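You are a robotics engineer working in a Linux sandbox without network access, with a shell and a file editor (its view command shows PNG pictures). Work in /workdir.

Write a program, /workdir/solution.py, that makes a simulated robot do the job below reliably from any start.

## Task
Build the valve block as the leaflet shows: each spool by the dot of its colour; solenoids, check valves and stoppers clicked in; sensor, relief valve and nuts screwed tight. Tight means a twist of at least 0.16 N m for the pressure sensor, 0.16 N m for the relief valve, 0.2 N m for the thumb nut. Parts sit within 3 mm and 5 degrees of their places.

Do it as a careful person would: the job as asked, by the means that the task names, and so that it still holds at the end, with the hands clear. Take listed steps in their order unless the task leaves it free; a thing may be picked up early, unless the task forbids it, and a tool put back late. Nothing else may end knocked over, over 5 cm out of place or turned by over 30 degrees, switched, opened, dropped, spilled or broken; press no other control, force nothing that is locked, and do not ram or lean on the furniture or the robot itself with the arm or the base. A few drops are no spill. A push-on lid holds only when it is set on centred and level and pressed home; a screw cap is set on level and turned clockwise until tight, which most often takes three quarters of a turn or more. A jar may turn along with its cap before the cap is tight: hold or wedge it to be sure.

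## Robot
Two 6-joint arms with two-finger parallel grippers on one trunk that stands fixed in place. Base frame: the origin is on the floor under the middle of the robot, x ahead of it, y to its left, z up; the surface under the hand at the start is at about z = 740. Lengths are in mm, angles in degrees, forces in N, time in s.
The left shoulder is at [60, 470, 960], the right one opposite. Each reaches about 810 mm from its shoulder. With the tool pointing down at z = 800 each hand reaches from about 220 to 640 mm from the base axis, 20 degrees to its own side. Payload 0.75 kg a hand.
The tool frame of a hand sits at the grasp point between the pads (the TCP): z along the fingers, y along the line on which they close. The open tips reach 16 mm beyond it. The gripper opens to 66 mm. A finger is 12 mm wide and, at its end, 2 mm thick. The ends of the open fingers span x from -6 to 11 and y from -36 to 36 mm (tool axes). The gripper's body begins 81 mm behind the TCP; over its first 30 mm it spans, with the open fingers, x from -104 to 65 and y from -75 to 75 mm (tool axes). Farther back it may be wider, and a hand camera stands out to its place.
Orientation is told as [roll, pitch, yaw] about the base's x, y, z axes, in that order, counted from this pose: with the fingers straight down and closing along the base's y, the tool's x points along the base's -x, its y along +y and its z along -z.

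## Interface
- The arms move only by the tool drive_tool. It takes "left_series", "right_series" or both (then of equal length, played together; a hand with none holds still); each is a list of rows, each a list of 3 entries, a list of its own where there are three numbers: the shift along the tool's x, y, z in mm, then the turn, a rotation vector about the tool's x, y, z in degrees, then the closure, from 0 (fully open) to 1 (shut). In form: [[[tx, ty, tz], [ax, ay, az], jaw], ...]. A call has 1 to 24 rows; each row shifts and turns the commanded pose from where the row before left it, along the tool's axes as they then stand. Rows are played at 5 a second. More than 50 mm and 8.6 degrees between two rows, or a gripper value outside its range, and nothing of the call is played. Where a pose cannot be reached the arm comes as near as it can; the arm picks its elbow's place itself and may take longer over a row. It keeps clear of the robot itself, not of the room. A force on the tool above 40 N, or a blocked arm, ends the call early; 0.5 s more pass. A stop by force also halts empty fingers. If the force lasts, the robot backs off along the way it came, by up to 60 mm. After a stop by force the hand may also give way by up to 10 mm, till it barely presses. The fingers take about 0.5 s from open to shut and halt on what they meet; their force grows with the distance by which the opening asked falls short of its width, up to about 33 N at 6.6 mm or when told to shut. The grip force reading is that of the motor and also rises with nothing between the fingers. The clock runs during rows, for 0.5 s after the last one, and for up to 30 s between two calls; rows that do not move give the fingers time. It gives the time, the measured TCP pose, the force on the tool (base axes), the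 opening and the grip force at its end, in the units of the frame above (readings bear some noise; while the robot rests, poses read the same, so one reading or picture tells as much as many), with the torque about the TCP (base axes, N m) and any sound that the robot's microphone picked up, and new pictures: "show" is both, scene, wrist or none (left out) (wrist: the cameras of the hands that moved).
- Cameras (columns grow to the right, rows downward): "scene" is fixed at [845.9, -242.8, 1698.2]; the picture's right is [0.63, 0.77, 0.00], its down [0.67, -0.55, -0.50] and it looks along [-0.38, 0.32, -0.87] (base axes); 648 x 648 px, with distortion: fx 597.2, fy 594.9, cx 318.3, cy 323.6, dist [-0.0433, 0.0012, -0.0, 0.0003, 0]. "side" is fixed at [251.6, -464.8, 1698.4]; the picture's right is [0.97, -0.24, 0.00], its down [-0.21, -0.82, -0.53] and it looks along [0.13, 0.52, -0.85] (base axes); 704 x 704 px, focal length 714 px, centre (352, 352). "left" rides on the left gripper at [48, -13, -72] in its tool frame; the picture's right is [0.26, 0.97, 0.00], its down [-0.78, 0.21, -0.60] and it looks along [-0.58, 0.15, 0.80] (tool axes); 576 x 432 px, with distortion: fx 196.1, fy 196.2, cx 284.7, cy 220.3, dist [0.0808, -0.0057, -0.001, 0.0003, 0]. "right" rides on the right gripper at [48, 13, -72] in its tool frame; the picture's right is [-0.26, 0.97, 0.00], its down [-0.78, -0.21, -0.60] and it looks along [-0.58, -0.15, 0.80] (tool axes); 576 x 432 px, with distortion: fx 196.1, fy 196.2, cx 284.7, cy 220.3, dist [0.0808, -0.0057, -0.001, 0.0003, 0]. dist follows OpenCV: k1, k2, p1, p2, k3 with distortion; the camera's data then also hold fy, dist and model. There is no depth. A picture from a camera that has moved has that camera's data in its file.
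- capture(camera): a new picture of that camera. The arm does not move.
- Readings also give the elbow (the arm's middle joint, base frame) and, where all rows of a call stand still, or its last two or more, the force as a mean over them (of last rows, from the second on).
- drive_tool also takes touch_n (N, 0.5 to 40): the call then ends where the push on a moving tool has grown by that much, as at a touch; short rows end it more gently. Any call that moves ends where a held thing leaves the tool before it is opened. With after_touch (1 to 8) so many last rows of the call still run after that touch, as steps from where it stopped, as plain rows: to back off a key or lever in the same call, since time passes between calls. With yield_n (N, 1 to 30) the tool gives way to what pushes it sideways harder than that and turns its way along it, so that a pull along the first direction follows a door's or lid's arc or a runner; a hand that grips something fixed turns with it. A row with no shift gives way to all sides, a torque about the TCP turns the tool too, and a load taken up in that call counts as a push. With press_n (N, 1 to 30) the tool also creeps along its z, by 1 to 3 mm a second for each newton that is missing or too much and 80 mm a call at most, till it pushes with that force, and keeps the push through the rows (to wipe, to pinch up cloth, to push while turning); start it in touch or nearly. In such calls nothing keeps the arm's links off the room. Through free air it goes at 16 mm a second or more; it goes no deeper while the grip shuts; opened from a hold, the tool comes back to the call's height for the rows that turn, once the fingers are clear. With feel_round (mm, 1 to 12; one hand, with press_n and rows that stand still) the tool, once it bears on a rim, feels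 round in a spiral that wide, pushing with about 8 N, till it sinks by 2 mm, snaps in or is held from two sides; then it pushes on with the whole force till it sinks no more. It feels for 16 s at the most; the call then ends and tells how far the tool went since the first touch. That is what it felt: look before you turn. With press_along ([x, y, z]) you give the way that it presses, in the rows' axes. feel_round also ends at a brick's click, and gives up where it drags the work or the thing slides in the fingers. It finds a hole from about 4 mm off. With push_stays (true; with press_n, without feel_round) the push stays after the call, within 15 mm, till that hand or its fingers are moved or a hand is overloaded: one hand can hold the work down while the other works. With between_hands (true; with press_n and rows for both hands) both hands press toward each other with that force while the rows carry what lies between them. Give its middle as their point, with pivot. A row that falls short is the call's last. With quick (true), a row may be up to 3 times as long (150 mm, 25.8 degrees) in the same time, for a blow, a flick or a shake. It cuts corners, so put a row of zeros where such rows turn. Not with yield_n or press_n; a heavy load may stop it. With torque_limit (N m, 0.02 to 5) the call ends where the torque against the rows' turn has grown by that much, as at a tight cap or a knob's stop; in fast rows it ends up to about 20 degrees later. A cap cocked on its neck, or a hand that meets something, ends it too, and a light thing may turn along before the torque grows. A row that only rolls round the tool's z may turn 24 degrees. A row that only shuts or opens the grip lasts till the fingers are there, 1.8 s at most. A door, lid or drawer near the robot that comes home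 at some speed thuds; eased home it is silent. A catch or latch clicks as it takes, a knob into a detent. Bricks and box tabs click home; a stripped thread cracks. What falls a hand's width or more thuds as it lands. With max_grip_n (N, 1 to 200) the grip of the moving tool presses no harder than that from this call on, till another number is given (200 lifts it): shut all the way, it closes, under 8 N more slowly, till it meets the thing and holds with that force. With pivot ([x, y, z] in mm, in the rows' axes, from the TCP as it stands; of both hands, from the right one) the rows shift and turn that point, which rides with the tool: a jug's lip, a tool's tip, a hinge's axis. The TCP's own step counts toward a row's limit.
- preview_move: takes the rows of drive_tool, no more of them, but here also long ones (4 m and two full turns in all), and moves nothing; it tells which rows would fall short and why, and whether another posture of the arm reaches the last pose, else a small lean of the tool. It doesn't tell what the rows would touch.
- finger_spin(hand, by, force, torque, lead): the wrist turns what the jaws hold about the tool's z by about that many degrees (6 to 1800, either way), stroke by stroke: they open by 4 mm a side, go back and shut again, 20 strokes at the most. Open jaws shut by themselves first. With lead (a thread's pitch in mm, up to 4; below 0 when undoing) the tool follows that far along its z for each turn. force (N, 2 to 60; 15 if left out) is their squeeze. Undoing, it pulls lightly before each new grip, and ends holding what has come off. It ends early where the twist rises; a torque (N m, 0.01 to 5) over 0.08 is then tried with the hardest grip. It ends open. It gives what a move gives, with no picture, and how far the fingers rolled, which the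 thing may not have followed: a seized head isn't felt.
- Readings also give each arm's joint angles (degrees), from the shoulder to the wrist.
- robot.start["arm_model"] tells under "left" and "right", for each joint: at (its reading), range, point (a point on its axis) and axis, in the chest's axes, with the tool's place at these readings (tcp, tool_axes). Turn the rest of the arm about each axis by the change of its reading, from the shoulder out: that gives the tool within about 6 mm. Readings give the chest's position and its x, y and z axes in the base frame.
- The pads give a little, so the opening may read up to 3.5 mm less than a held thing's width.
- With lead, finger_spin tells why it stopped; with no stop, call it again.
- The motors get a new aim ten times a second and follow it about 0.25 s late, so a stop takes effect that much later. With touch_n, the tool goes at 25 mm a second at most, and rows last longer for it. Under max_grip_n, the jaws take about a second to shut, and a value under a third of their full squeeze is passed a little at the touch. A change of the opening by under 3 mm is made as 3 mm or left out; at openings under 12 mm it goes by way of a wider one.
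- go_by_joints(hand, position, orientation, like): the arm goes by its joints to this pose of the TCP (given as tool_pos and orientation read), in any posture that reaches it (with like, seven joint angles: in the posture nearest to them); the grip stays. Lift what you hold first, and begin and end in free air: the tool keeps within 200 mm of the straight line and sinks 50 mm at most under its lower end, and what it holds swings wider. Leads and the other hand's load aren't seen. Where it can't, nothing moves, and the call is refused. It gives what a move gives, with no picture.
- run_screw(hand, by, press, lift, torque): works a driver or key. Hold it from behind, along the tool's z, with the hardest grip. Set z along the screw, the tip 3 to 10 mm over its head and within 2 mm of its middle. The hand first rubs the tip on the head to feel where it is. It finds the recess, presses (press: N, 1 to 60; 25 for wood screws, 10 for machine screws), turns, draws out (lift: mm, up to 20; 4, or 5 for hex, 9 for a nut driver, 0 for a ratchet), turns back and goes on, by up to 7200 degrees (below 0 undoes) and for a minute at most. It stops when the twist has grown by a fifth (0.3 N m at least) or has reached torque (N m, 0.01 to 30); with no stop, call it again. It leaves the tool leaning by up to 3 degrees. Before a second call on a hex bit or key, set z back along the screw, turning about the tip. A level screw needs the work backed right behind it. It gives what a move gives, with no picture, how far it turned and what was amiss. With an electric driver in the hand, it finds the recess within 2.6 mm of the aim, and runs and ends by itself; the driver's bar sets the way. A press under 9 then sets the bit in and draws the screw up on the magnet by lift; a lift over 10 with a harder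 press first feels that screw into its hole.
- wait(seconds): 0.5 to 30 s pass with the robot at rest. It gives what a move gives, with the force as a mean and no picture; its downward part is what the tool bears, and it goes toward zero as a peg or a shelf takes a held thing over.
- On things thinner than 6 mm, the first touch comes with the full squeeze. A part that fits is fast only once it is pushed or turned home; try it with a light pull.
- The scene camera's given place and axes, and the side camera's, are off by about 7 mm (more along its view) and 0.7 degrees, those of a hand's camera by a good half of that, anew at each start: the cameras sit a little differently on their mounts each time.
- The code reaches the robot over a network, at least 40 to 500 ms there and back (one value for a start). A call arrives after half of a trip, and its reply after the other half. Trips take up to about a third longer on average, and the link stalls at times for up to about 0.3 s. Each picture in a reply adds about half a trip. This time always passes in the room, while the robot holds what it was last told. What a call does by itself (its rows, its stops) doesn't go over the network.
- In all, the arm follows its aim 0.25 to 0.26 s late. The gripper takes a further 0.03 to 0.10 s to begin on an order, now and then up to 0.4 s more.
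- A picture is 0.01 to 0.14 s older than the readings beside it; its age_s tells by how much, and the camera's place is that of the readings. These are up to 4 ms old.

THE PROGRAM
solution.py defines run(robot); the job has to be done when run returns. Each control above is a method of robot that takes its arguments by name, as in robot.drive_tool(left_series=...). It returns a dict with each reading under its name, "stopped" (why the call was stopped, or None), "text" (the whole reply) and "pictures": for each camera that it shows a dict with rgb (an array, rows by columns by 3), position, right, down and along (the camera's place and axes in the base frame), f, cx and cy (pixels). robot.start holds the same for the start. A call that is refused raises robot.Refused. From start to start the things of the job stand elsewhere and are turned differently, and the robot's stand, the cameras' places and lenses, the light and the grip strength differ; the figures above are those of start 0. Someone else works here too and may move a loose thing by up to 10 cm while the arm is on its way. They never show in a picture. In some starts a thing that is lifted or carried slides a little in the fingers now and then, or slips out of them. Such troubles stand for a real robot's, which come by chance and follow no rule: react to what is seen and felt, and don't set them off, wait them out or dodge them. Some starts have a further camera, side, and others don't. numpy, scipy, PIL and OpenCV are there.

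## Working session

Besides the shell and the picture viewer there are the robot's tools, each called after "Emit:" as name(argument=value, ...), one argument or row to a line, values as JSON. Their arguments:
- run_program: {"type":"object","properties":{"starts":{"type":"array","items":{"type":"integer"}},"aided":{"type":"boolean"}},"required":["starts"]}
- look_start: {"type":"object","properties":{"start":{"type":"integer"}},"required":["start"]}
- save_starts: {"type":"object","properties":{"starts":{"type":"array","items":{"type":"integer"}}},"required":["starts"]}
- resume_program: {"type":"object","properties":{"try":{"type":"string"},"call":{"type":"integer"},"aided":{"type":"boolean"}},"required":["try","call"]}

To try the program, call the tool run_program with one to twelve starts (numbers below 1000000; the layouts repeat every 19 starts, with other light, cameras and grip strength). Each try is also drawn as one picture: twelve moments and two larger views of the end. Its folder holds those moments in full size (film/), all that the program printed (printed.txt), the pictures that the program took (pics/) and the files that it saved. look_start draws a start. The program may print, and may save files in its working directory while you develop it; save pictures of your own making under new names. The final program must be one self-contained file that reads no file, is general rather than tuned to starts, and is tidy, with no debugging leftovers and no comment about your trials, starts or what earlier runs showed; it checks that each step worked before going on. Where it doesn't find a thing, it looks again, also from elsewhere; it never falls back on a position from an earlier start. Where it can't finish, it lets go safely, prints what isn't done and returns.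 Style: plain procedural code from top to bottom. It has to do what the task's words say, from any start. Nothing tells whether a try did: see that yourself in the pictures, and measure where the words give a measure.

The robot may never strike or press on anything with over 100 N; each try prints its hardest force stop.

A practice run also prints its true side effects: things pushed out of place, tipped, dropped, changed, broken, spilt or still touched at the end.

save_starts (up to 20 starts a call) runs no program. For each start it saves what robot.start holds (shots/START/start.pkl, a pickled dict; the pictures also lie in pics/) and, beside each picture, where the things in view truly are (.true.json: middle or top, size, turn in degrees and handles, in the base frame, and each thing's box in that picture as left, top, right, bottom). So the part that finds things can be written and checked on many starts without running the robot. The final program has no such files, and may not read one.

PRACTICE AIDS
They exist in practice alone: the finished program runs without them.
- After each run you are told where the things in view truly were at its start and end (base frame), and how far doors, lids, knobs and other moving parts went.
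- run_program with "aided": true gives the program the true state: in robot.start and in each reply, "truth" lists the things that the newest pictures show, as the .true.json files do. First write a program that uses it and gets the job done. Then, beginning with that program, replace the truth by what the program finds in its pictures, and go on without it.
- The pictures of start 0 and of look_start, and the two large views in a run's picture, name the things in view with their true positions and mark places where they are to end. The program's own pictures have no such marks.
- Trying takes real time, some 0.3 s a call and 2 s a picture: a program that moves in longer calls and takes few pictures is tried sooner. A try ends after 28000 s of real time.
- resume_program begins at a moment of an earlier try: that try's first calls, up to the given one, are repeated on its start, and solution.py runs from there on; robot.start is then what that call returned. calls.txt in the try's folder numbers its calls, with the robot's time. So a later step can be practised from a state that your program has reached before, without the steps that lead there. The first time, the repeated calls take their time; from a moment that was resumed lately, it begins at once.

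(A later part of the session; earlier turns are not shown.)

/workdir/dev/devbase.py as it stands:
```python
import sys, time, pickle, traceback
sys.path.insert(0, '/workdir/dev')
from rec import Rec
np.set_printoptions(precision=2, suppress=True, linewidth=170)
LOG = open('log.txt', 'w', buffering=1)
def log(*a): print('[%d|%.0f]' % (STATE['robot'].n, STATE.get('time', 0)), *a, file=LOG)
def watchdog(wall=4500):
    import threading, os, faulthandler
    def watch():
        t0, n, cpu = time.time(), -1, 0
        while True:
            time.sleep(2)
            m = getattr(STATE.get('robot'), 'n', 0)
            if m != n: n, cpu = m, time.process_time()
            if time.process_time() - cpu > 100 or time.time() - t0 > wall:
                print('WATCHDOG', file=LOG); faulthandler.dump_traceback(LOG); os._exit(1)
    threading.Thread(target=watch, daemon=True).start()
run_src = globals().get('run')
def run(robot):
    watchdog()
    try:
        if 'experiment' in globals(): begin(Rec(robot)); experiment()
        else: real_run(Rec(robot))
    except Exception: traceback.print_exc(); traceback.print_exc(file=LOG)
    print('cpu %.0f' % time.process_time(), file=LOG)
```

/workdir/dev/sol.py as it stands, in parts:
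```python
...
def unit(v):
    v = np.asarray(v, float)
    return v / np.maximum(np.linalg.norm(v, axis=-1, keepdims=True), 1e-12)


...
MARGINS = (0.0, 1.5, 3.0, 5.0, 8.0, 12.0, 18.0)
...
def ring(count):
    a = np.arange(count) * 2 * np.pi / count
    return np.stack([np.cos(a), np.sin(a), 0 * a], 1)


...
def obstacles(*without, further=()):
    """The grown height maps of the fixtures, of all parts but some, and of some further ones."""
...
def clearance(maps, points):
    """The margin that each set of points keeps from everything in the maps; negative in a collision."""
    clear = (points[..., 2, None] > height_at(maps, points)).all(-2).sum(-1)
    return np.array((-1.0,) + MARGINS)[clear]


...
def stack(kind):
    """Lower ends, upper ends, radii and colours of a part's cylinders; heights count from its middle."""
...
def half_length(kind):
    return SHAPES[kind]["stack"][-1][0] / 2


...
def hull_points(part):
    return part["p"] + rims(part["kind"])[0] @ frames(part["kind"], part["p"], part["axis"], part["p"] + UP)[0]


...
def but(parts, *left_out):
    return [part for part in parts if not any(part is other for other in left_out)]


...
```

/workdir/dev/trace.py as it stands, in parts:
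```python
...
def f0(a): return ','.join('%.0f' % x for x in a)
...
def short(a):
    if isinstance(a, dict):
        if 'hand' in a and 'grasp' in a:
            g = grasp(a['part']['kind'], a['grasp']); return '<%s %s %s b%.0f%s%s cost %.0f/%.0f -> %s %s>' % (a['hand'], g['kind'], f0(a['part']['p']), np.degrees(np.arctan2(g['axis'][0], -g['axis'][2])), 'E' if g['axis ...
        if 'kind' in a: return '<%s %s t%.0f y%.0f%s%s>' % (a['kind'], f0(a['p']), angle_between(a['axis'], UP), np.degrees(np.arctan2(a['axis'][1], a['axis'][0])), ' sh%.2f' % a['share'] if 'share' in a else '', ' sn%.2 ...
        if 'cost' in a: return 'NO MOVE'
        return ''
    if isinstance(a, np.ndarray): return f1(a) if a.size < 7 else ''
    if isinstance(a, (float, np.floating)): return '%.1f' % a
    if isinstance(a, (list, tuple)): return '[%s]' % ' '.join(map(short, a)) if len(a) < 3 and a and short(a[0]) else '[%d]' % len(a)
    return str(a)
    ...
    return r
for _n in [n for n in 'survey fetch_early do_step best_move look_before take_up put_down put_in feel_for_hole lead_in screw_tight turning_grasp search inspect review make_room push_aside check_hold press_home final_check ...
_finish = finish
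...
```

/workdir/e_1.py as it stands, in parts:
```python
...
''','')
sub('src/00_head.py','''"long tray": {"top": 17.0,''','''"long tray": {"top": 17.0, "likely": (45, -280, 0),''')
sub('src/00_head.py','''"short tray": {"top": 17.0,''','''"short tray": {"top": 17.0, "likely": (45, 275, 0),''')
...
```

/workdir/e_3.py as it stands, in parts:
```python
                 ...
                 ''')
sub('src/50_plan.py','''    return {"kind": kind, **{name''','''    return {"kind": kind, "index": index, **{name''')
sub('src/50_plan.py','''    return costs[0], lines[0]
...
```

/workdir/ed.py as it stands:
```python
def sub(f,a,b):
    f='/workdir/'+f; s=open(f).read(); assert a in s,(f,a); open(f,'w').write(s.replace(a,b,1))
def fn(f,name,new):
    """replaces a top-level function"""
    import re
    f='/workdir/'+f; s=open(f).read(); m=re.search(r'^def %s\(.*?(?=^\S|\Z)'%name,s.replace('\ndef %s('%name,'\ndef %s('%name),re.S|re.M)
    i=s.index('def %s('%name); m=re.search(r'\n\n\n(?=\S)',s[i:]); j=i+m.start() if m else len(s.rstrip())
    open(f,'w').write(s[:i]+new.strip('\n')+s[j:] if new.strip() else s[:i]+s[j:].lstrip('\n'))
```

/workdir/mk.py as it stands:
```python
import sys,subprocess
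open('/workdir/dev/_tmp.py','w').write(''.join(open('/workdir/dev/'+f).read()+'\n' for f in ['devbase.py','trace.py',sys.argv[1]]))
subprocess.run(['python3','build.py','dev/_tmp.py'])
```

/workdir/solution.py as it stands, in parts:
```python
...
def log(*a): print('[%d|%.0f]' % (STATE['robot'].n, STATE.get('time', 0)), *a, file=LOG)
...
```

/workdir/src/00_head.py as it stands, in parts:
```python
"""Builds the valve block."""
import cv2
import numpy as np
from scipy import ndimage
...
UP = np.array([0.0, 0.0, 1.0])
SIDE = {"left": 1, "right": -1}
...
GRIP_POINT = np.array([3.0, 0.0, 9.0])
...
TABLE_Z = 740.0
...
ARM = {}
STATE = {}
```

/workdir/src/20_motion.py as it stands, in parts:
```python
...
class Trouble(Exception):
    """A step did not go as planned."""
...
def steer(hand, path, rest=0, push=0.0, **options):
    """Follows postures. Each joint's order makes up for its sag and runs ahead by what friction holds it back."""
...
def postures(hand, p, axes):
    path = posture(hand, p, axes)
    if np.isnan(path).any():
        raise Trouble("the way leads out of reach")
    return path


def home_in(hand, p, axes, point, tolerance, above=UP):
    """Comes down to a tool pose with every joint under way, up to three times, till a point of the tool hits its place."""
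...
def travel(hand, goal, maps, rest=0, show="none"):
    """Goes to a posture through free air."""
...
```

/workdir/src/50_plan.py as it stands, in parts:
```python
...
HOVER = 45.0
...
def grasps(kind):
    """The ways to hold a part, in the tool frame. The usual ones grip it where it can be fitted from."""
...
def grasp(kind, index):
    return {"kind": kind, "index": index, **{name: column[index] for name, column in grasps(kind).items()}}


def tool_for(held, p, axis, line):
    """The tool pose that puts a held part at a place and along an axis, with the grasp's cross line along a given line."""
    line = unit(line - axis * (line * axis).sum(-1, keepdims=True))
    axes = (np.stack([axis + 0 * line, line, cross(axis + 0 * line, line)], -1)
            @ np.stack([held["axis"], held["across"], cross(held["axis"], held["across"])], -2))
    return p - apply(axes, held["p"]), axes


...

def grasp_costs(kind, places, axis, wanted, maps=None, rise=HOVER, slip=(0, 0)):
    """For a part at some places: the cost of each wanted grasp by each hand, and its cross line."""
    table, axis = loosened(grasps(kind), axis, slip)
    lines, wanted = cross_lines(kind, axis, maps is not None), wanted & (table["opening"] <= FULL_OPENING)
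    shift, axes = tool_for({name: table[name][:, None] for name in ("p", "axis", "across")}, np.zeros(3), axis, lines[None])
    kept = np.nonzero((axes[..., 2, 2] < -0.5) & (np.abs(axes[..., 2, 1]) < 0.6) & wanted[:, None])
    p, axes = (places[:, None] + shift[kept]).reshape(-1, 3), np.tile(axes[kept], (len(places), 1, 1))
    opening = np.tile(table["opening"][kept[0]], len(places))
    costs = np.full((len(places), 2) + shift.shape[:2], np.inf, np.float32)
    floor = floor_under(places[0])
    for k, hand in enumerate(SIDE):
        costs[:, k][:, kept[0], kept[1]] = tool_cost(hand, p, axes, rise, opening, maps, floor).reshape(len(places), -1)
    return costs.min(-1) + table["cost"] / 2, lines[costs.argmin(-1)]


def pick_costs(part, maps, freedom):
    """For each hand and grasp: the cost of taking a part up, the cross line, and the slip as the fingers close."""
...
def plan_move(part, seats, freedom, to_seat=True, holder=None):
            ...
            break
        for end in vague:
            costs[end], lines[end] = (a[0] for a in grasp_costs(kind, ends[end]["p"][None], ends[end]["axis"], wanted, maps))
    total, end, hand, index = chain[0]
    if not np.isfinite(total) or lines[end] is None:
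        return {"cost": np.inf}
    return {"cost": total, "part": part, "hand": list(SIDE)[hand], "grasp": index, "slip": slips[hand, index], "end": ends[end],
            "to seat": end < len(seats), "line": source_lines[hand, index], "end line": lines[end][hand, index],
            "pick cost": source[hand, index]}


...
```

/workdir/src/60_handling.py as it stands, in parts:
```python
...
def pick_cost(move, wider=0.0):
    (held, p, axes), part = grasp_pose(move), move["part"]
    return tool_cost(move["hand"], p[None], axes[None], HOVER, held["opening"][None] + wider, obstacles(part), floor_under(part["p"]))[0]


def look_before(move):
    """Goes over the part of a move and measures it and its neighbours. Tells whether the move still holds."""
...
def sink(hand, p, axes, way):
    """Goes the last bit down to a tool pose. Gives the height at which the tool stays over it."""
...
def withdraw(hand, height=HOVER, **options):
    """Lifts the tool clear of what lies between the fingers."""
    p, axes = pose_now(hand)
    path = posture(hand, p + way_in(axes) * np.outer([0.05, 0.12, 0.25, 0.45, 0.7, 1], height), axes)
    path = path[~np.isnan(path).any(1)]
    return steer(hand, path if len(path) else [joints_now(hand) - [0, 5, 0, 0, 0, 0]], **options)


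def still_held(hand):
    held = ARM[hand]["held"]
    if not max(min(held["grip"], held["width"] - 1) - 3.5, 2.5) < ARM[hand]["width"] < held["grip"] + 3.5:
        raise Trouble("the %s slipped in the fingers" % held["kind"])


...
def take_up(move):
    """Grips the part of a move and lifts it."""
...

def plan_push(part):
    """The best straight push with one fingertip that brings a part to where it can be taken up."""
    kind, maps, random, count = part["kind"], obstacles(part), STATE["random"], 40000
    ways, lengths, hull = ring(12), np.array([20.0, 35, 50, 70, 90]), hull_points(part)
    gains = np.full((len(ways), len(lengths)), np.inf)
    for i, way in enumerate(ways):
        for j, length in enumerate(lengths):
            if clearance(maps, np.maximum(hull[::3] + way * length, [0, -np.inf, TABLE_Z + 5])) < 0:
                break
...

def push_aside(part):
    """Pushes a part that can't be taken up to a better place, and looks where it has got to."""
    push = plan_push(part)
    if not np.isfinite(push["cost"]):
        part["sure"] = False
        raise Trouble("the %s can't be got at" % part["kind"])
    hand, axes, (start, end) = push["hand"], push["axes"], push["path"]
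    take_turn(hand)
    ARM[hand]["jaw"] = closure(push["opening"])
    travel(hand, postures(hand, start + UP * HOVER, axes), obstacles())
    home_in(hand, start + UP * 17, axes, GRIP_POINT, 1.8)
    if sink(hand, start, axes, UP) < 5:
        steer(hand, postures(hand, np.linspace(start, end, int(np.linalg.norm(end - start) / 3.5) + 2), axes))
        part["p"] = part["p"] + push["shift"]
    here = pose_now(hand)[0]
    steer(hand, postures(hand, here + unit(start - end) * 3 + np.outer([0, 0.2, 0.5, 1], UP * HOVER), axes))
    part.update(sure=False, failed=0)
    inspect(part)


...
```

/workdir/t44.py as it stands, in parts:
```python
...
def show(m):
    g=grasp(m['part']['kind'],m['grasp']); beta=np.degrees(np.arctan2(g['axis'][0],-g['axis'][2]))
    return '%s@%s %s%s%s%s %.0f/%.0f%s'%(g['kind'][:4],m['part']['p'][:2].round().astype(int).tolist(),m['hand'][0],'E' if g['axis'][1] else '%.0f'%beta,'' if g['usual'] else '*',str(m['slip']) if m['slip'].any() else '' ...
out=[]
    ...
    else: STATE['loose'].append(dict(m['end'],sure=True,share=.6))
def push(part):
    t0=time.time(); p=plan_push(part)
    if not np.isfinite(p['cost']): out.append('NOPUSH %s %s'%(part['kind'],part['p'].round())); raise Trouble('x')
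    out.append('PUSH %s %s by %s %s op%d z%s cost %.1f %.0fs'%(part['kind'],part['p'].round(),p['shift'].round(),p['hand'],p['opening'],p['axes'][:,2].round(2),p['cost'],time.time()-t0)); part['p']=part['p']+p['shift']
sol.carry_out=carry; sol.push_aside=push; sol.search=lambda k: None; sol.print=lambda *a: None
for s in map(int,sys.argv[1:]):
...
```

```bash
cd /workdir && python3 - <<'E'
from ed import *
H='src/60_handling.py'
fn(H,'plan_push','')
fn(H,'push_aside','''
def push_aside(move):
    """Takes up the part of a move and pushes another one along the bench with it."""
    hand, pushed = move["hand"], move["pushed"]
    take_up(move)
    path, axes = tool_for(ARM[hand]["held"], move["path"], UP, move["end line"])
    travel(hand, postures(hand, path[0] + UP * HOVER, axes), obstacles())
    still_held(hand)
    home_in(hand, path[0] + UP * 12, axes, GRIP_POINT, 2.0)
    if sink(hand, path[0], axes, UP) < 4:
        steer(hand, postures(hand, np.linspace(*path, int(np.linalg.norm(path[1] - path[0]) / 4) + 2), axes))
        pushed["p"] = pushed["p"] + move["shift"]
    pushed.update(sure=False, failed=0)
    withdraw(hand)
''')
P='src/50_plan.py'
sub(P,'maps=None, rise=HOVER, slip=(0, 0)):\n    """For a part at some places: the cost of each wanted grasp by each hand, and its cross line."""','maps=None, rise=HOVER, slip=(0, 0), path=False):\n    """For a part at some places, or along a path of them: the cost of each wanted grasp by each hand, and its cross line."""')
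sub(P,'    return costs.min(-1) + table["cost"] / 2','    costs = costs.max(0) if path else costs\n    return costs.min(-1) + table["cost"] / 2')
open('/workdir/'+P,'a').write('''

def push_goals(part):
    """Straight pushes after which a part could be taken up, as cost, direction and length, the best first."""
    maps, goals, lengths = obstacles(part), [], np.arange(25.0, 130, 20)
    hull = np.maximum(hull_points(part)[::3], [0, -np.inf, TABLE_Z + 5])
    for way in ring(16):
        costs = []
        for length in lengths:
            if clearance(maps, hull + way * length) >= 0 and length == lengths[len(costs)]:
                costs.append(min(pick_costs({**part, "p": part["p"] + way * length, "failed": 0}, maps, 2)[0].min(), 30))
        goals += [(np.mean(costs[max(k - 1, 0):k + 2]) + lengths[k] / 30 + 4 * abs(way @ part["axis"]), way, lengths[k])
                  for k in range(len(costs)) if costs[k] < 30]
    return sorted(goals, key=lambda goal: goal[0])


def plan_push(part):
    """The best move in which a long part, held upright, pushes a part to where it can be taken up."""
    maps, best = obstacles(part), {"cost": np.inf}
    pushers = [other for other in but(STATE["loose"], part) if 20 < half_length(other["kind"]) < 40]
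    sources = [pick_costs(other, obstacles(other), 1) for other in pushers]
    for gain, way, length in push_goals(part)[:24]:
        for kind in {other["kind"] for other in pushers} if gain < best["cost"] else ():
            radius = stack(kind)[2].max()
            near = radius - ((hull_points(part) - part["p"]) @ way).min()
            path = part["p"] * [1, 1, 0] + UP * (TABLE_Z + 5) + np.outer(np.linspace(-near - 7, length - near, 5), way)
            if clearance(maps, path[:, None] + ring(8) * radius).min() < MARGINS[1]:
                continue
            path[:, 2] += half_length(kind)
            costs, lines = grasp_costs(kind, path, UP, grasps(kind)["usual"], maps, path=True)
            for other, (source, source_lines, slips) in zip(pushers, sources):
                if other["kind"] == kind and gain + (source + costs).min() < best["cost"]:
                    at = np.unravel_index((source + costs).argmin(), costs.shape)
                    best = {"cost": gain + source[at] + costs[at], "part": other, "hand": list(SIDE)[at[0]], "grasp": at[1], "slip": slips[at],
                            "line": source_lines[at], "pushed": part, "path": path[[0, -1]], "end line": lines[at], "shift": way * length}
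    return best
''')
sub(P,''',
            "pick cost": source[hand, index]}''','}')
sub('src/70_main.py','''    push_aside(part)
''','''    move = plan_push(part)
    if not np.isfinite(move["cost"]):
        part["sure"] = False
        raise Trouble("the %s can't be got at" % part["kind"])
    if look_before(move):
        push_aside(move)
''')
sub('dev/trace.py',"a['pick cost'], a['cost'], 'seat' if a['to seat'] else 'table', f0(a['end']['p']))","0, a['cost'], 'push' if 'shift' in a else 'seat' if a['to seat'] else 'table', f0(a['shift'] if 'shift' in a else a['end']['p']))")
s=open('t44.py').read()
i=s.index('def push(part)'); j=s.index('sol.carry_out')
s=s[:i]+'''def push(m):
    part=m['pushed']; g=grasp(m['part']['kind'],m['grasp']); A=tool_for(g,m['path'][0],UP,m['end line'])[1]
    out.append('PUSH %s %s by %s with %s %s z%s cost %.1f'%(part['kind'],part['p'].round(),m['shift'].round(),m['hand'],m['part']['kind'],A[:,2].round(2),m['cost'])); part['p']=part['p']+m['shift']
sol.look_before=lambda m: True
def insp(p): p['sure']=True; out.append('insp')
sol.inspect=insp
'''+s[j:].replace("m['pick cost']","pick_cost(m)")
open('t44.py','w').write(s.replace("m['pick cost']","pick_cost(m)"))
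E
python3 build.py; for s in 1 3 7; do timeout 500 python3 t44.py $s & done; wait
```

```text
1 28s 16 16 PUSH solenoid [607.  28. 754.] by [74. 74.  0.] with left red spool z[ 0.53 -0.3  -0.79] cost 19.7 | // | sole@[703, 479] l-98 4/20> | sole@[637, 158] l-90 5/21> | sole@[681, 102] l-128* 5/24>
7 30s 18 18 PUSH solenoid [616.  -7. 754.] by [-10.  23.   0.] with right red spool z[ 0.48  0.37 -0.79] cost 28.4 | // | sole@[607, 16] l-135* 17/46> | stop@[552, -196] r-142* 3/23>
3 69s 16 17 stop@[588, 38] l23*[ 0 21] 12/33> | insp | insp | insp | insp | // | sole@[640, 137] l-120[  0 -14] 3/28> | sens@[632, 229] l112 4/20> | chec@[469, -10] r-90 11/30>
```

```bash
cd /workdir && python3 - <<'E'
from ed import *
P='src/50_plan.py'
fn(P,'plan_push','''
def plan_push(part):
    """The best move in which a long part, held by its upper end, pushes a part to where it can be taken up."""
    maps, best = obstacles(part), {"cost": np.inf}
    pushers = [other for other in but(STATE["loose"], part) if 20 < half_length(other["kind"]) < 40]
    sources = [pick_costs(other, obstacles(other), 2) for other in pushers]
    axes = [UP] + [unit(UP + 0.6 * unit((shoulder - part["p"]) * [1, 1, 0])) for shoulder in STATE["shoulder"].values()]
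    for gain, way, length in push_goals(part)[:30]:
        for kind, axis in product(sorted({other["kind"] for other in pushers}), axes) if gain + 6 < best["cost"] else ():
            radius, table = stack(kind)[2][0], grasps(kind)
            near = radius + 1 - ((hull_points(part) - part["p"]) @ way).min()
            path = part["p"] * [1, 1, 0] + np.outer(np.linspace(-near - 7, length - near, 5), way)
            path += UP * (TABLE_Z + 4 + radius * np.hypot(*axis[:2]))
            if clearance(maps, path[:, None] + ring(8) * radius).min() < MARGINS[1]:
                continue
            path += axis * half_length(kind)
            costs, lines = grasp_costs(kind, path, axis, ((GRIP_POINT - table["p"]) * table["axis"]).sum(1) > 4, maps, path=True)
            for other, (source, source_lines, slips) in zip(pushers, sources):
                if other["kind"] == kind and gain + (source + costs).min() < best["cost"]:
                    at = np.unravel_index((source + costs).argmin(), costs.shape)
                    best = {"cost": gain + source[at] + costs[at], "part": other, "hand": list(SIDE)[at[0]], "grasp": at[1],
                            "slip": slips[at], "line": source_lines[at], "pushed": part, "shift": way * length,
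                            "path": path[[0, -1]], "end axis": axis, "end line": lines[at]}
    return best
''')
sub('src/00_head.py','import cv2\n','from itertools import product\n\nimport cv2\n')
sub('src/60_handling.py','move["path"], UP, move["end line"]','move["path"], move["end axis"], move["end line"]')
sub('t44.py',"m['path'][0],UP,","m['path'][0],m['end axis'],")
sub('t44.py',"A[:,2].round(2),m['cost']","np.append(A[:,2],m['end axis'][2]).round(2),m['cost']")
E
python3 build.py; for s in 1 3 7; do timeout 500 python3 t44.py $s & done; wait
```

```text
1 30s 16 16 PUSH solenoid [607.  28. 754.] by [74. 74.  0.] with left red spool z[ 0.53 -0.3  -0.79  1.  ] cost 20.1 | // | sole@[703, 479] l-98 4/20> | sole@[637, 158] l-90 5/21> | sole@[681, 102] l-128* 5/24>
7 44s 18 18 PUSH solenoid [616.  -7. 754.] by [ 0. 65.  0.] with right strainer z[ 0.5   0.37 -0.79  0.86] cost 24.8 | // | sole@[616, 58] l-128* 6/31> | stop@[552, -196] r-142* 3/23>
3 60s 17 17 stop@[588, 38] l23*[ 0 21] 12/33> | PUSH stopper [644.  32. 751.] by [40. 97.  0.] with left strainer z[ 0.4  -0.43 -0.81  0.86] cost 25.1 | // | sole@[640, 137] l-120[  0 -14] 3/28> | sens@[632, 229] l112 4/20> | chec@[469, -10] r-90 11/30>
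```

```bash
cd /workdir && cat >> dev/trace.py <<'E'
import builtins
def print(*a, **k):
    if 'file' in k or not str(a[0]).startswith('Trying'): builtins.print(*a, **k)
_screw = screw_tight
def screw_tight(part):
    try: _screw(part)
    finally: log('  TURNED', part['kind'], part['turned'], part['done'])
E
sed -i "s/survey fetch_early/survey fetch_early take_back/" dev/trace.py; python3 mk.py e0.py; python3 -m pyflakes solution.py 2>/dev/null | head
```

```text
(no output)
```

Emit:
run_program(
  starts=[1,3,4,5,7,8,9,10,11,14,15,17],
  aided=true,
)

```text
start 1: the program ran to its end; ended at 1632 s after 667 calls; force stops 5, the hardest at 50 N; side effects: none; picture: runs/022_start1/film.png
truly, at the start (base frame, mm): red spool middle [350.0, 332.0, 764.0], turned 164.0 degrees; blue spool middle [370.0, 419.0, 764.0], turned 121.0 degrees; red spool middle [368.0, 186.0, 764.0], turned -119.0 degrees; blue spool middle [353.0, 379.0, 764.0], turned 154.0 degrees; oil strainer middle [675.0, -265.0, 763.0], turned 76.0 degrees; retaining strap middle [370.0, 50.0, 758.0], turned -90.0 degrees; shift solenoid middle [476.0, 512.0, 754.0], turned -144.0 degrees; shift solenoid middle [600.0, 32.0, 754.0], turned -49.0 degrees; shift solenoid middle [628.0, 163.0, 754.0], turned 68.0 degrees; shift solenoid middle [691.0, 484.0, 754.0], turned 23.0 degrees; check valve middle [413.0, -194.0, 748.0], turned 9.0 degrees; port stopper middle [654.0, -91.0, 751.0], turned 47.0 degrees; thumb nut middle [412.0, -35.0, 753.0], turned 58.0 degrees; check valve middle [354.0, -219.0, 748.0], turned 99.0 degrees; port stopper middle [685.0, -328.0, 751.0], turned 32.0 degrees; thumb nut middle [556.0, -380.0, 753.0], turned 92.0 degrees
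truly, at the end (base frame, mm): red spool middle [517.0, 28.0, 784.0], turned -15.0 degrees; blue spool middle [517.0, -16.0, 784.0], turned -150.0 degrees; red spool middle [517.0, 116.0, 784.0], turned -165.0 degrees; blue spool middle [517.0, 72.0, 784.0], turned -11.0 degrees; oil strainer middle [467.0, 140.0, 784.0], turned 70.0 degrees; retaining strap middle [517.0, 50.0, 840.0], turned -90.0 degrees; shift solenoid middle [517.0, 72.0, 820.0], turned -161.0 degrees; shift solenoid middle [517.0, -16.0, 820.0], turned 142.0 degrees; shift solenoid middle [517.0, 28.0, 820.0], turned 102.0 degrees; shift solenoid middle [517.0, 116.0, 820.0], turned 35.0 degrees; check valve middle [467.0, -4.0, 794.0], turned 158.0 degrees; port stopper middle [467.0, 32.0, 798.0], turned 155.0 degrees; thumb nut middle [517.0, 146.0, 857.0], turned -79.0 degrees; check valve middle [467.0, 104.0, 793.0], turned -130.0 degrees; port stopper middle [467.0, 68.0, 798.0], turned 69.0 degrees; thumb nut middle [517.0, -46.0, 857.0], turned 108.0 degrees
The valve block is built.

start 3: the program ran to its end; ended at 2496 s after 913 calls; force stops 2, the hardest at 43 N; side effects: none; picture: runs/022_start3/film.png
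truly, at the start (base frame, mm): red spool middle [356.0, 313.0, 764.0], turned -62.0 degrees; blue spool middle [485.0, 544.0, 764.0], turned -15.0 degrees; red spool middle [304.0, 273.0, 764.0], turned 112.0 degrees; blue spool middle [428.0, 545.0, 764.0], turned -6.0 degrees; oil strainer middle [612.0, 284.0, 763.0], turned 47.0 degrees; retaining strap middle [370.0, 150.0, 758.0], turned -90.0 degrees; shift solenoid middle [441.0, 631.0, 754.0], turned 91.0 degrees; shift solenoid middle [633.0, 129.0, 754.0], turned -51.0 degrees; shift solenoid middle [427.0, 315.0, 757.0], turned 104.0 degrees; shift solenoid middle [450.0, 456.0, 754.0], turned 140.0 degrees; check valve middle [462.0, -15.0, 748.0], turned 104.0 degrees; port stopper middle [578.0, 32.0, 751.0], turned -22.0 degrees; thumb nut middle [444.0, -57.0, 753.0], turned -19.0 degrees; check valve middle [375.0, -122.0, 748.0], turned -54.0 degrees; port stopper middle [634.0, 26.0, 751.0], turned -88.0 degrees; thumb nut middle [555.0, -210.0, 769.0], turned -164.0 degrees
truly, at the end (base frame, mm): red spool middle [517.0, 216.0, 784.0], turned -86.0 degrees; blue spool middle [517.0, 84.0, 784.0], turned -74.0 degrees; red spool middle [517.0, 128.0, 784.0], turned 114.0 degrees; blue spool middle [517.0, 172.0, 784.0], turned -44.0 degrees; oil strainer middle [467.0, 240.0, 784.0], turned 38.0 degrees; retaining strap middle [517.0, 150.0, 840.0], turned -90.0 degrees; shift solenoid middle [517.0, 216.0, 820.0], turned -114.0 degrees; shift solenoid middle [517.0, 172.0, 820.0], turned -165.0 degrees; shift solenoid middle [517.0, 128.0, 820.0], turned -156.0 degrees; shift solenoid middle [517.0, 84.0, 820.0], turned 24.0 degrees; check valve middle [467.0, 96.0, 794.0], turned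 120.0 degrees; port stopper middle [467.0, 132.0, 798.0], turned 29.0 degrees; thumb nut middle [517.0, 54.0, 857.0], turned -19.0 degrees; check valve middle [467.0, 204.0, 793.0], turned -124.0 degrees; port stopper middle [467.0, 168.0, 798.0], turned 76.0 degrees; thumb nut middle [517.0, 246.0, 857.0], turned -118.0 degrees
The valve block is built.

start 4: the program ran to its end; ended at 1728 s after 652 calls; force stops 1, the hardest at 41 N; side effects: none; picture: runs/022_start4/film.png
truly, at the start (base frame, mm): red spool middle [272.0, 103.0, 764.0], turned -126.0 degrees; blue spool middle [424.0, 271.0, 764.0], turned 86.0 degrees; red spool middle [346.0, 5.0, 764.0], turned -130.0 degrees; blue spool middle [203.0, 75.0, 764.0], turned -33.0 degrees; oil strainer middle [559.0, -85.0, 763.0], turned -75.0 degrees; retaining strap middle [270.0, -150.0, 758.0], turned -90.0 degrees; shift solenoid middle [293.0, 239.0, 754.0], turned -166.0 degrees; shift solenoid middle [523.0, 78.0, 754.0], turned -124.0 degrees; shift solenoid middle [533.0, 165.0, 754.0], turned 161.0 degrees; shift solenoid middle [519.0, -33.0, 754.0], turned -70.0 degrees; check valve middle [369.0, -412.0, 748.0], turned 75.0 degrees; port stopper middle [641.0, -456.0, 751.0], turned -108.0 degrees; thumb nut middle [504.0, -291.0, 753.0], turned -134.0 degrees; check valve middle [374.0, -476.0, 748.0], turned 86.0 degrees; port stopper middle [292.0, -391.0, 751.0], turned -116.0 degrees; thumb nut middle [428.0, -491.0, 769.0], turned -41.0 degrees
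truly, at the end (base frame, mm): red spool middle [417.0, -84.0, 784.0], turned -107.0 degrees; blue spool middle [417.0, -128.0, 784.0], turned -109.0 degrees; red spool middle [417.0, -172.0, 784.0], turned -152.0 degrees; blue spool middle [417.0, -216.0, 784.0], turned 51.0 degrees; oil strainer middle [367.0, -60.0, 784.0], turned -61.0 degrees; retaining strap middle [417.0, -150.0, 840.0], turned -90.0 degrees; shift solenoid middle [417.0, -172.0, 820.0], turned 155.0 degrees; shift solenoid middle [417.0, -216.0, 820.0], turned -81.0 degrees; shift solenoid middle [417.0, -84.0, 820.0], turned 90.0 degrees; shift solenoid middle [417.0, -128.0, 820.0], turned 61.0 degrees; check valve middle [367.0, -96.0, 794.0], turned -26.0 degrees; port stopper middle [367.0, -132.0, 798.0], turned -69.0 degrees; thumb nut middle [417.0, -246.0, 857.0], turned -146.0 degrees; check valve middle [367.0, -204.0, 794.0], turned 103.0 degrees; port stopper middle [367.0, -168.0, 798.0], turned -114.0 degrees; thumb nut middle [417.0, -54.0, 857.0], turned -10.0 degrees
The valve block is built.

start 5: the program ran to its end; ended at 1590 s after 634 calls; force stops 0; side effects: none; picture: runs/022_start5/film.png
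truly, at the start (base frame, mm): red spool middle [270.0, 344.0, 764.0], turned -62.0 degrees; blue spool middle [340.0, 469.0, 764.0], turned -165.0 degrees; red spool middle [365.0, 360.0, 764.0], turned -120.0 degrees; blue spool middle [381.0, 409.0, 764.0], turned 107.0 degrees; oil strainer middle [624.0, 175.0, 763.0], turned 9.0 degrees; retaining strap middle [320.0, 200.0, 758.0], turned -90.0 degrees; shift solenoid middle [621.0, 457.0, 754.0], turned -51.0 degrees; shift solenoid middle [566.0, 178.0, 754.0], turned -59.0 degrees; shift solenoid middle [565.0, 286.0, 754.0], turned -17.0 degrees; shift solenoid middle [276.0, 443.0, 754.0], turned 121.0 degrees; check valve middle [421.0, 33.0, 748.0], turned -112.0 degrees; port stopper middle [617.0, -66.0, 751.0], turned 166.0 degrees; thumb nut middle [469.0, -192.0, 769.0], turned -157.0 degrees; check valve middle [519.0, -50.0, 759.0], turned 80.0 degrees; port stopper middle [261.0, 132.0, 751.0], turned -178.0 degrees; thumb nut middle [478.0, -248.0, 753.0], turned 114.0 degrees
truly, at the end (base frame, mm): red spool middle [467.0, 178.0, 784.0], turned -69.0 degrees; blue spool middle [467.0, 222.0, 784.0], turned 165.0 degrees; red spool middle [467.0, 266.0, 784.0], turned 172.0 degrees; blue spool middle [467.0, 134.0, 784.0], turned 24.0 degrees; oil strainer middle [417.0, 290.0, 784.0], turned 42.0 degrees; retaining strap middle [467.0, 200.0, 840.0], turned -90.0 degrees; shift solenoid middle [467.0, 134.0, 820.0], turned 93.0 degrees; shift solenoid middle [467.0, 178.0, 820.0], turned -110.0 degrees; shift solenoid middle [467.0, 266.0, 820.0], turned 101.0 degrees; shift solenoid middle [467.0, 222.0, 820.0], turned -131.0 degrees; check valve middle [417.0, 146.0, 793.0],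 turned 123.0 degrees; port stopper middle [417.0, 218.0, 798.0], turned -124.0 degrees; thumb nut middle [467.0, 296.0, 857.0], turned -116.0 degrees; check valve middle [417.0, 254.0, 793.0], turned -175.0 degrees; port stopper middle [417.0, 182.0, 798.0], turned -140.0 degrees; thumb nut middle [467.0, 104.0, 857.0], turned -12.0 degrees
The valve block is built.

start 7: the program ran to its end; ended at 1344 s after 351 calls; force stops 1, the hardest at 40 N; side effects: none; picture: runs/022_start7/film.png
truly, at the start (base frame, mm): red spool middle [394.0, 100.0, 764.0], turned -50.0 degrees; blue spool middle [368.0, 393.0, 764.0], turned 112.0 degrees; red spool middle [336.0, 183.0, 764.0], turned 121.0 degrees; blue spool middle [437.0, 148.0, 764.0], turned -3.0 degrees; oil strainer middle [398.0, -191.0, 763.0], turned 37.0 degrees; retaining strap middle [370.0, -50.0, 758.0], turned -90.0 degrees; shift solenoid middle [334.0, 103.0, 754.0], turned 151.0 degrees; shift solenoid middle [611.0, -12.0, 754.0], turned -48.0 degrees; shift solenoid middle [619.0, -160.0, 754.0], turned -137.0 degrees; shift solenoid middle [625.0, 370.0, 754.0], turned 86.0 degrees; check valve middle [306.0, -176.0, 748.0], turned 150.0 degrees; port stopper middle [671.0, -258.0, 751.0], turned -118.0 degrees; thumb nut middle [467.0, -337.0, 753.0], turned -24.0 degrees; check valve middle [378.0, -304.0, 748.0], turned -79.0 degrees; port stopper middle [546.0, -200.0, 755.0], turned 142.0 degrees; thumb nut middle [592.0, -438.0, 769.0], turned 104.0 degrees
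truly, at the end (base frame, mm): red spool middle [517.0, -72.0, 784.0], turned -68.0 degrees; blue spool middle [517.0, -116.0, 784.0], turned -100.0 degrees; red spool middle [517.0, 16.0, 784.0], turned 99.0 degrees; blue spool middle [517.0, -28.0, 784.0], turned 52.0 degrees; oil strainer middle [532.0, -511.0, 763.0], turned -24.0 degrees; retaining strap middle [340.0, -50.0, 754.0], turned -112.0 degrees; shift solenoid middle [517.0, 16.0, 820.0], turned 90.0 degrees; shift solenoid middle [642.0, 16.0, 754.0], turned 42.0 degrees; shift solenoid middle [517.0, -72.0, 820.0], turned 175.0 degrees; shift solenoid middle [517.0, -28.0, 820.0], turned 90.0 degrees; check valve middle [306.0, -176.0, 748.0], turned 150.0 degrees; port stopper middle [671.0, -258.0, 751.0], turned -118.0 degrees; thumb nut middle [467.0, -337.0, 753.0], turned -24.0 degrees; check valve middle [378.0, -304.0, 748.0], turned -79.0 degrees; port stopper middle [546.0, -200.0, 755.0], turned 142.0 degrees; thumb nut middle [592.0, -438.0, 769.0], turned 104.0 degrees
Not done: solenoid, strap, nut, nut, strainer, sensor, relief valve, check valve, check valve, stopper, stopper

start 8: the program ran to its end; ended at 1084 s after 402 calls; force stops 0; side effects: none; picture: runs/022_start8/film.png
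truly, at the start (base frame, mm): red spool middle [291.0, 252.0, 764.0], turned 92.0 degrees; blue spool middle [455.0, 529.0, 764.0], turned 20.0 degrees; red spool middle [390.0, 274.0, 764.0], turned 11.0 degrees; blue spool middle [320.0, 383.0, 764.0], turned -161.0 degrees; oil strainer middle [406.0, -305.0, 763.0], turned -53.0 degrees; retaining strap middle [319.0, 100.0, 758.0], turned -88.0 degrees; shift solenoid middle [564.0, 85.0, 754.0], turned 29.0 degrees; shift solenoid middle [368.0, 521.0, 754.0], turned 87.0 degrees; shift solenoid middle [343.0, 214.0, 754.0], turned -172.0 degrees; shift solenoid middle [338.0, 300.0, 754.0], turned 107.0 degrees; check valve middle [371.0, -37.0, 748.0], turned 63.0 degrees; port stopper middle [347.0, -260.0, 751.0], turned 9.0 degrees; thumb nut middle [477.0, -198.0, 769.0], turned 129.0 degrees; check valve middle [293.0, -189.0, 748.0], turned 53.0 degrees; port stopper middle [559.0, -215.0, 751.0], turned 140.0 degrees; thumb nut middle [546.0, -38.0, 753.0], turned -112.0 degrees
truly, at the end (base frame, mm): red spool middle [467.0, 166.0, 784.0], turned 84.0 degrees; blue spool middle [467.0, 122.0, 784.0], turned -25.0 degrees; red spool middle [467.0, 78.0, 784.0], turned -6.0 degrees; blue spool middle [467.0, 34.0, 784.0], turned -48.0 degrees; oil strainer middle [406.0, -305.0, 763.0], turned -53.0 degrees; retaining strap middle [467.0, 100.0, 840.0], turned -90.0 degrees; shift solenoid middle [467.0, 166.0, 820.0], turned 118.0 degrees; shift solenoid middle [467.0, 34.0, 820.0], turned 67.0 degrees; shift solenoid middle [467.0, 78.0, 820.0], turned -172.0 degrees; shift solenoid middle [467.0, 122.0, 820.0], turned -140.0 degrees; check valve middle [371.0, -37.0, 748.0], turned 63.0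 degrees; port stopper middle [347.0, -260.0, 751.0], turned 9.0 degrees; thumb nut middle [467.0, 4.0, 857.0], turned 131.0 degrees; check valve middle [293.0, -189.0, 748.0], turned 53.0 degrees; port stopper middle [559.0, -215.0, 751.0], turned 140.0 degrees; thumb nut middle [546.0, -38.0, 753.0], turned -112.0 degrees
Not done: nut, strainer, sensor, relief valve, check valve, check valve, stopper, stopper

start 9: the program ran to its end; ended at 1661 s after 703 calls; force stops 0; side effects: none; picture: runs/022_start9/film.png
truly, at the start (base frame, mm): red spool middle [381.0, 208.0, 764.0], turned 73.0 degrees; blue spool middle [392.0, 436.0, 764.0], turned -103.0 degrees; red spool middle [510.0, 238.0, 768.0], turned -90.0 degrees; blue spool middle [453.0, 342.0, 764.0], turned 123.0 degrees; oil strainer middle [324.0, -359.0, 763.0], turned 111.0 degrees; retaining strap middle [370.0, 50.0, 758.0], turned -90.0 degrees; shift solenoid middle [328.0, 440.0, 754.0], turned -133.0 degrees; shift solenoid middle [615.0, 256.0, 754.0], turned -2.0 degrees; shift solenoid middle [450.0, 210.0, 757.0], turned -165.0 degrees; shift solenoid middle [741.0, 422.0, 754.0], turned 35.0 degrees; check valve middle [467.0, -194.0, 748.0], turned -122.0 degrees; port stopper middle [422.0, -202.0, 751.0], turned 151.0 degrees; thumb nut middle [533.0, -183.0, 769.0], turned -46.0 degrees; check valve middle [508.0, -228.0, 759.0], turned -90.0 degrees; port stopper middle [368.0, -92.0, 751.0], turned 162.0 degrees; thumb nut middle [372.0, -180.0, 753.0], turned 172.0 degrees
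truly, at the end (base frame, mm): red spool middle [517.0, 116.0, 784.0], turned 18.0 degrees; blue spool middle [517.0, 72.0, 784.0], turned 64.0 degrees; red spool middle [517.0, 28.0, 784.0], turned -104.0 degrees; blue spool middle [517.0, -16.0, 784.0], turned -102.0 degrees; oil strainer middle [467.0, 140.0, 784.0], turned -38.0 degrees; retaining strap middle [517.0, 50.0, 840.0], turned -90.0 degrees; shift solenoid middle [517.0, -16.0, 820.0], turned -116.0 degrees; shift solenoid middle [517.0, 28.0, 820.0], turned 101.0 degrees; shift solenoid middle [517.0, 72.0, 820.0], turned -49.0 degrees; shift solenoid middle [517.0, 116.0, 820.0], turned 101.0 degrees; check valve middle [467.0, -4.0, 794.0], turned 125.0 degrees; port stopper middle [467.0, 68.0, 798.0], turned -11.0 degrees; thumb nut middle [517.0, -46.0, 857.0], turned -51.0 degrees; check valve middle [467.0, 104.0, 794.0], turned -165.0 degrees; port stopper middle [467.0, 32.0, 798.0], turned 165.0 degrees; thumb nut middle [517.0, 146.0, 857.0], turned -107.0 degrees
The valve block is built.

start 10: the program ran to its end; ended at 1577 s after 612 calls; force stops 2, the hardest at 41 N; side effects: none; picture: runs/022_start10/film.png
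truly, at the start (base frame, mm): red spool middle [341.0, 62.0, 764.0], turned -148.0 degrees; blue spool middle [373.0, 256.0, 764.0], turned -48.0 degrees; red spool middle [267.0, -10.0, 764.0], turned -67.0 degrees; blue spool middle [521.0, 231.0, 764.0], turned 88.0 degrees; oil strainer middle [348.0, -210.0, 759.0], turned 89.0 degrees; retaining strap middle [320.0, -200.0, 758.0], turned -90.0 degrees; shift solenoid middle [708.0, 148.0, 754.0], turned -29.0 degrees; shift solenoid middle [598.0, -131.0, 754.0], turned 100.0 degrees; shift solenoid middle [559.0, -239.0, 754.0], turned 18.0 degrees; shift solenoid middle [611.0, 136.0, 754.0], turned 161.0 degrees; check valve middle [402.0, -356.0, 748.0], turned -40.0 degrees; port stopper middle [382.0, -532.0, 751.0], turned -44.0 degrees; thumb nut middle [574.0, -322.0, 753.0], turned 31.0 degrees; check valve middle [458.0, -478.0, 759.0], turned -90.0 degrees; port stopper middle [343.0, -408.0, 751.0], turned 29.0 degrees; thumb nut middle [313.0, -358.0, 753.0], turned 30.0 degrees
truly, at the end (base frame, mm): red spool middle [467.0, -134.0, 784.0], turned -156.0 degrees; blue spool middle [467.0, -266.0, 784.0], turned -48.0 degrees; red spool middle [467.0, -222.0, 784.0], turned -102.0 degrees; blue spool middle [467.0, -178.0, 784.0], turned 36.0 degrees; oil strainer middle [417.0, -110.0, 784.0], turned -138.0 degrees; retaining strap middle [467.0, -200.0, 840.0], turned -90.0 degrees; shift solenoid middle [467.0, -222.0, 820.0], turned -102.0 degrees; shift solenoid middle [467.0, -178.0, 820.0], turned -11.0 degrees; shift solenoid middle [467.0, -266.0, 820.0], turned 101.0 degrees; shift solenoid middle [467.0, -134.0, 820.0], turned 96.0 degrees; check valve middle [417.0, -146.0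, 793.0], turned -126.0 degrees; port stopper middle [417.0, -218.0, 798.0], turned -23.0 degrees; thumb nut middle [467.0, -104.0, 857.0], turned 41.0 degrees; check valve middle [417.0, -254.0, 794.0], turned 38.0 degrees; port stopper middle [417.0, -182.0, 798.0], turned 22.0 degrees; thumb nut middle [467.0, -296.0, 857.0], turned 9.0 degrees
The valve block is built.

start 11: the program ran to its end; ended at 1103 s after 392 calls; force stops 0; side effects: none; picture: runs/022_start11/film.png
truly, at the start (base frame, mm): red spool middle [355.0, 233.0, 764.0], turned 95.0 degrees; blue spool middle [460.0, 462.0, 768.0], turned -90.0 degrees; red spool middle [469.0, 242.0, 760.0], turned 72.0 degrees; blue spool middle [414.0, 472.0, 764.0], turned 36.0 degrees; oil strainer middle [635.0, 148.0, 763.0], turned 77.0 degrees; retaining strap middle [320.0, 100.0, 758.0], turned -90.0 degrees; shift solenoid middle [469.0, 588.0, 754.0], turned -18.0 degrees; shift solenoid middle [294.0, 282.0, 754.0], turned -9.0 degrees; shift solenoid middle [571.0, 155.0, 754.0], turned 97.0 degrees; shift solenoid middle [292.0, 364.0, 754.0], turned 102.0 degrees; check valve middle [354.0, -107.0, 748.0], turned 115.0 degrees; port stopper middle [624.0, -95.0, 751.0], turned -15.0 degrees; thumb nut middle [418.0, -345.0, 753.0], turned 163.0 degrees; check valve middle [303.0, -159.0, 748.0], turned 73.0 degrees; port stopper middle [400.0, -120.0, 751.0], turned -164.0 degrees; thumb nut middle [605.0, -260.0, 753.0], turned 168.0 degrees
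truly, at the end (base frame, mm): red spool middle [467.0, 78.0, 784.0], turned 89.0 degrees; blue spool middle [467.0, 34.0, 784.0], turned 19.0 degrees; blue spool middle [467.0, 122.0, 784.0], turned -1.0 degrees; oil strainer middle [417.0, 190.0, 784.0], turned 70.0 degrees; retaining strap middle [467.0, 100.0, 840.0], turned -90.0 degrees; shift solenoid middle [467.0, 166.0, 820.0], turned 83.0 degrees; shift solenoid middle [467.0, 78.0, 820.0], turned -149.0 degrees; shift solenoid middle [467.0, 122.0, 820.0], turned 90.0 degrees; shift solenoid middle [467.0, 34.0, 820.0], turned 83.0 degrees; check valve middle [354.0, -107.0, 748.0], turned 115.0 degrees; port stopper middle [624.0, -95.0, 751.0], turned -15.0 degrees; thumb nut middle [467.0, 196.0, 857.0], turned 67.0 degrees; check valve middle [303.0, -159.0, 748.0], turned 73.0 degrees; port stopper middle [400.0, -120.0, 751.0], turned -164.0 degrees; thumb nut middle [467.0, 4.0, 857.0], turned 163.0 degrees; pressure sensor middle [522.0, -36.0, 757.0], turned 25.0 degrees
Not done: sensor, relief valve, check valve, check valve, stopper, stopper

start 14: the program ran to its end; ended at 397 s after 118 calls; force stops 11, the hardest at 52 N; side effects: none; picture: runs/022_start14/film.png
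truly, at the start (base frame, mm): red spool middle [460.0, 346.0, 768.0], turned -90.0 degrees; blue spool middle [471.0, 515.0, 764.0], turned -11.0 degrees; red spool middle [375.0, 292.0, 764.0], turned 34.0 degrees; blue spool middle [383.0, 365.0, 764.0], turned -171.0 degrees; oil strainer middle [578.0, -207.0, 763.0], turned 162.0 degrees; retaining strap middle [320.0, 100.0, 758.0], turned -90.0 degrees; shift solenoid middle [360.0, 441.0, 754.0], turned 126.0 degrees; shift solenoid middle [312.0, 356.0, 754.0], turned 33.0 degrees; shift solenoid middle [530.0, 174.0, 757.0], turned 23.0 degrees; shift solenoid middle [303.0, 271.0, 754.0], turned -32.0 degrees; check valve middle [416.0, -134.0, 748.0], turned -42.0 degrees; port stopper middle [360.0, -124.0, 751.0], turned -81.0 degrees; thumb nut middle [418.0, -303.0, 753.0], turned 3.0 degrees; check valve middle [458.0, -178.0, 759.0], turned -90.0 degrees; port stopper middle [520.0, -337.0, 751.0], turned -137.0 degrees; thumb nut middle [306.0, -172.0, 753.0], turned 174.0 degrees
truly, at the end (base frame, mm): red spool middle [467.0, 78.0, 784.0], turned -120.0 degrees; blue spool middle [471.0, 515.0, 764.0], turned -11.0 degrees; red spool middle [467.0, 166.0, 784.0], turned -32.0 degrees; blue spool middle [467.0, 122.0, 784.0], turned 171.0 degrees; oil strainer middle [578.0, -207.0, 763.0], turned 162.0 degrees; retaining strap middle [320.0, 100.0, 758.0], turned -90.0 degrees; shift solenoid middle [360.0, 441.0, 754.0], turned 126.0 degrees; shift solenoid middle [312.0, 356.0, 754.0], turned 33.0 degrees; shift solenoid middle [530.0, 174.0, 757.0], turned 23.0 degrees; shift solenoid middle [303.0, 271.0, 754.0], turned -32.0 degrees; check valve middle [416.0, -134.0, 748.0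], turned -42.0 degrees; port stopper middle [360.0, -124.0, 751.0], turned -81.0 degrees; thumb nut middle [418.0, -303.0, 753.0], turned 3.0 degrees; check valve middle [458.0, -178.0, 759.0], turned -90.0 degrees; port stopper middle [520.0, -337.0, 751.0], turned -137.0 degrees; thumb nut middle [306.0, -172.0, 753.0], turned 174.0 degrees
Not done: blue spool, solenoid, solenoid, solenoid, solenoid, strap, nut, nut, strainer, sensor, relief valve, check valve, check valve, stopper, stopper

start 15: the program crashed; ended at 393 s after 131 calls; force stops 0; side effects: none; picture: runs/022_start15/film.png
truly, at the start (base frame, mm): red spool middle [273.0, 271.0, 764.0], turned -98.0 degrees; blue spool middle [389.0, 370.0, 764.0], turned -138.0 degrees; red spool middle [366.0, 119.0, 764.0], turned 28.0 degrees; blue spool middle [423.0, 292.0, 764.0], turned 131.0 degrees; oil strainer middle [366.0, -181.0, 763.0], turned -94.0 degrees; retaining strap middle [320.0, 0.0, 758.0], turned -90.0 degrees; shift solenoid middle [635.0, 182.0, 754.0], turned 26.0 degrees; shift solenoid middle [537.0, 423.0, 754.0], turned 53.0 degrees; shift solenoid middle [290.0, 161.0, 754.0], turned -136.0 degrees; shift solenoid middle [621.0, 371.0, 754.0], turned -37.0 degrees; check valve middle [608.0, -36.0, 748.0], turned -128.0 degrees; port stopper middle [260.0, -235.0, 751.0], turned 145.0 degrees; thumb nut middle [603.0, -97.0, 753.0], turned 94.0 degrees; check valve middle [458.0, -278.0, 759.0], turned -90.0 degrees; port stopper middle [455.0, -150.0, 752.0], turned 147.0 degrees; thumb nut middle [331.0, -223.0, 753.0], turned -27.0 degrees
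truly, at the end (base frame, mm): red spool middle [467.0, 66.0, 784.0], turned -143.0 degrees; blue spool middle [467.0, -66.0, 784.0], turned -11.0 degrees; red spool middle [467.0, -22.0, 784.0], turned 0.0 degrees; oil strainer middle [366.0, -181.0, 763.0], turned -94.0 degrees; retaining strap middle [320.0, 0.0, 758.0], turned -90.0 degrees; shift solenoid middle [635.0, 182.0, 754.0], turned 26.0 degrees; shift solenoid middle [542.0, 429.0, 757.0], turned -168.0 degrees; shift solenoid middle [467.0, 22.0, 820.0], turned -171.0 degrees; shift solenoid middle [621.0, 371.0, 754.0], turned -37.0 degrees; check valve middle [608.0, -36.0, 748.0], turned -128.0 degrees; port stopper middle [260.0, -235.0, 751.0], turned 145.0 degrees; thumb nut middle [603.0, -97.0, 753.0], turned 94.0 degrees; check valve middle [458.0, -278.0, 759.0], turned -90.0 degrees; port stopper middle [455.0, -150.0, 752.0], turned 147.0 degrees; thumb nut middle [331.0, -223.0, 753.0], turned -27.0 degrees; pressure sensor middle [447.0, -422.0, 753.0], turned 144.0 degrees

start 17: the program ran to its end; ended at 1333 s after 540 calls; force stops 1, the hardest at 41 N; side effects: none; picture: runs/022_start17/film.png
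truly, at the start (base frame, mm): red spool middle [351.0, 111.0, 764.0], turned -116.0 degrees; blue spool middle [554.0, 317.0, 764.0], turned 138.0 degrees; red spool middle [392.0, 97.0, 764.0], turned 19.0 degrees; blue spool middle [269.0, 163.0, 764.0], turned 166.0 degrees; oil strainer middle [348.0, -399.0, 763.0], turned 4.0 degrees; retaining strap middle [320.0, -100.0, 758.0], turned -90.0 degrees; shift solenoid middle [273.0, 68.0, 754.0], turned -86.0 degrees; shift solenoid middle [668.0, 111.0, 754.0], turned -4.0 degrees; shift solenoid middle [300.0, 328.0, 754.0], turned 7.0 degrees; shift solenoid middle [624.0, 195.0, 754.0], turned -32.0 degrees; check valve middle [455.0, -250.0, 748.0], turned -131.0 degrees; port stopper middle [614.0, -352.0, 751.0], turned 102.0 degrees; thumb nut middle [503.0, -346.0, 769.0], turned 64.0 degrees; check valve middle [567.0, -371.0, 748.0], turned 41.0 degrees; port stopper middle [303.0, -277.0, 751.0], turned 69.0 degrees; thumb nut middle [508.0, -535.0, 753.0], turned 82.0 degrees
truly, at the end (base frame, mm): red spool middle [467.0, -34.0, 784.0], turned -128.0 degrees; blue spool middle [467.0, -166.0, 784.0], turned 8.0 degrees; red spool middle [467.0, -122.0, 784.0], turned -2.0 degrees; blue spool middle [467.0, -78.0, 784.0], turned 135.0 degrees; oil strainer middle [417.0, -10.0, 784.0], turned 26.0 degrees; retaining strap middle [467.0, -100.0, 840.0], turned -90.0 degrees; shift solenoid middle [467.0, -166.0, 820.0], turned -91.0 degrees; shift solenoid middle [467.0, -122.0, 820.0], turned -80.0 degrees; shift solenoid middle [467.0, -78.0, 820.0], turned 143.0 degrees; shift solenoid middle [467.0, -34.0, 820.0], turned 80.0 degrees; check valve middle [455.0, -250.0, 748.0], turned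 -131.0 degrees; port stopper middle [614.0, -352.0, 751.0], turned 102.0 degrees; thumb nut middle [467.0, -4.0, 857.0], turned 80.0 degrees; check valve middle [417.0, -154.0, 794.0], turned 136.0 degrees; port stopper middle [303.0, -277.0, 751.0], turned 69.0 degrees; thumb nut middle [467.0, -196.0, 857.0], turned 105.0 degrees
Not done: check valve, stopper, stopper
```

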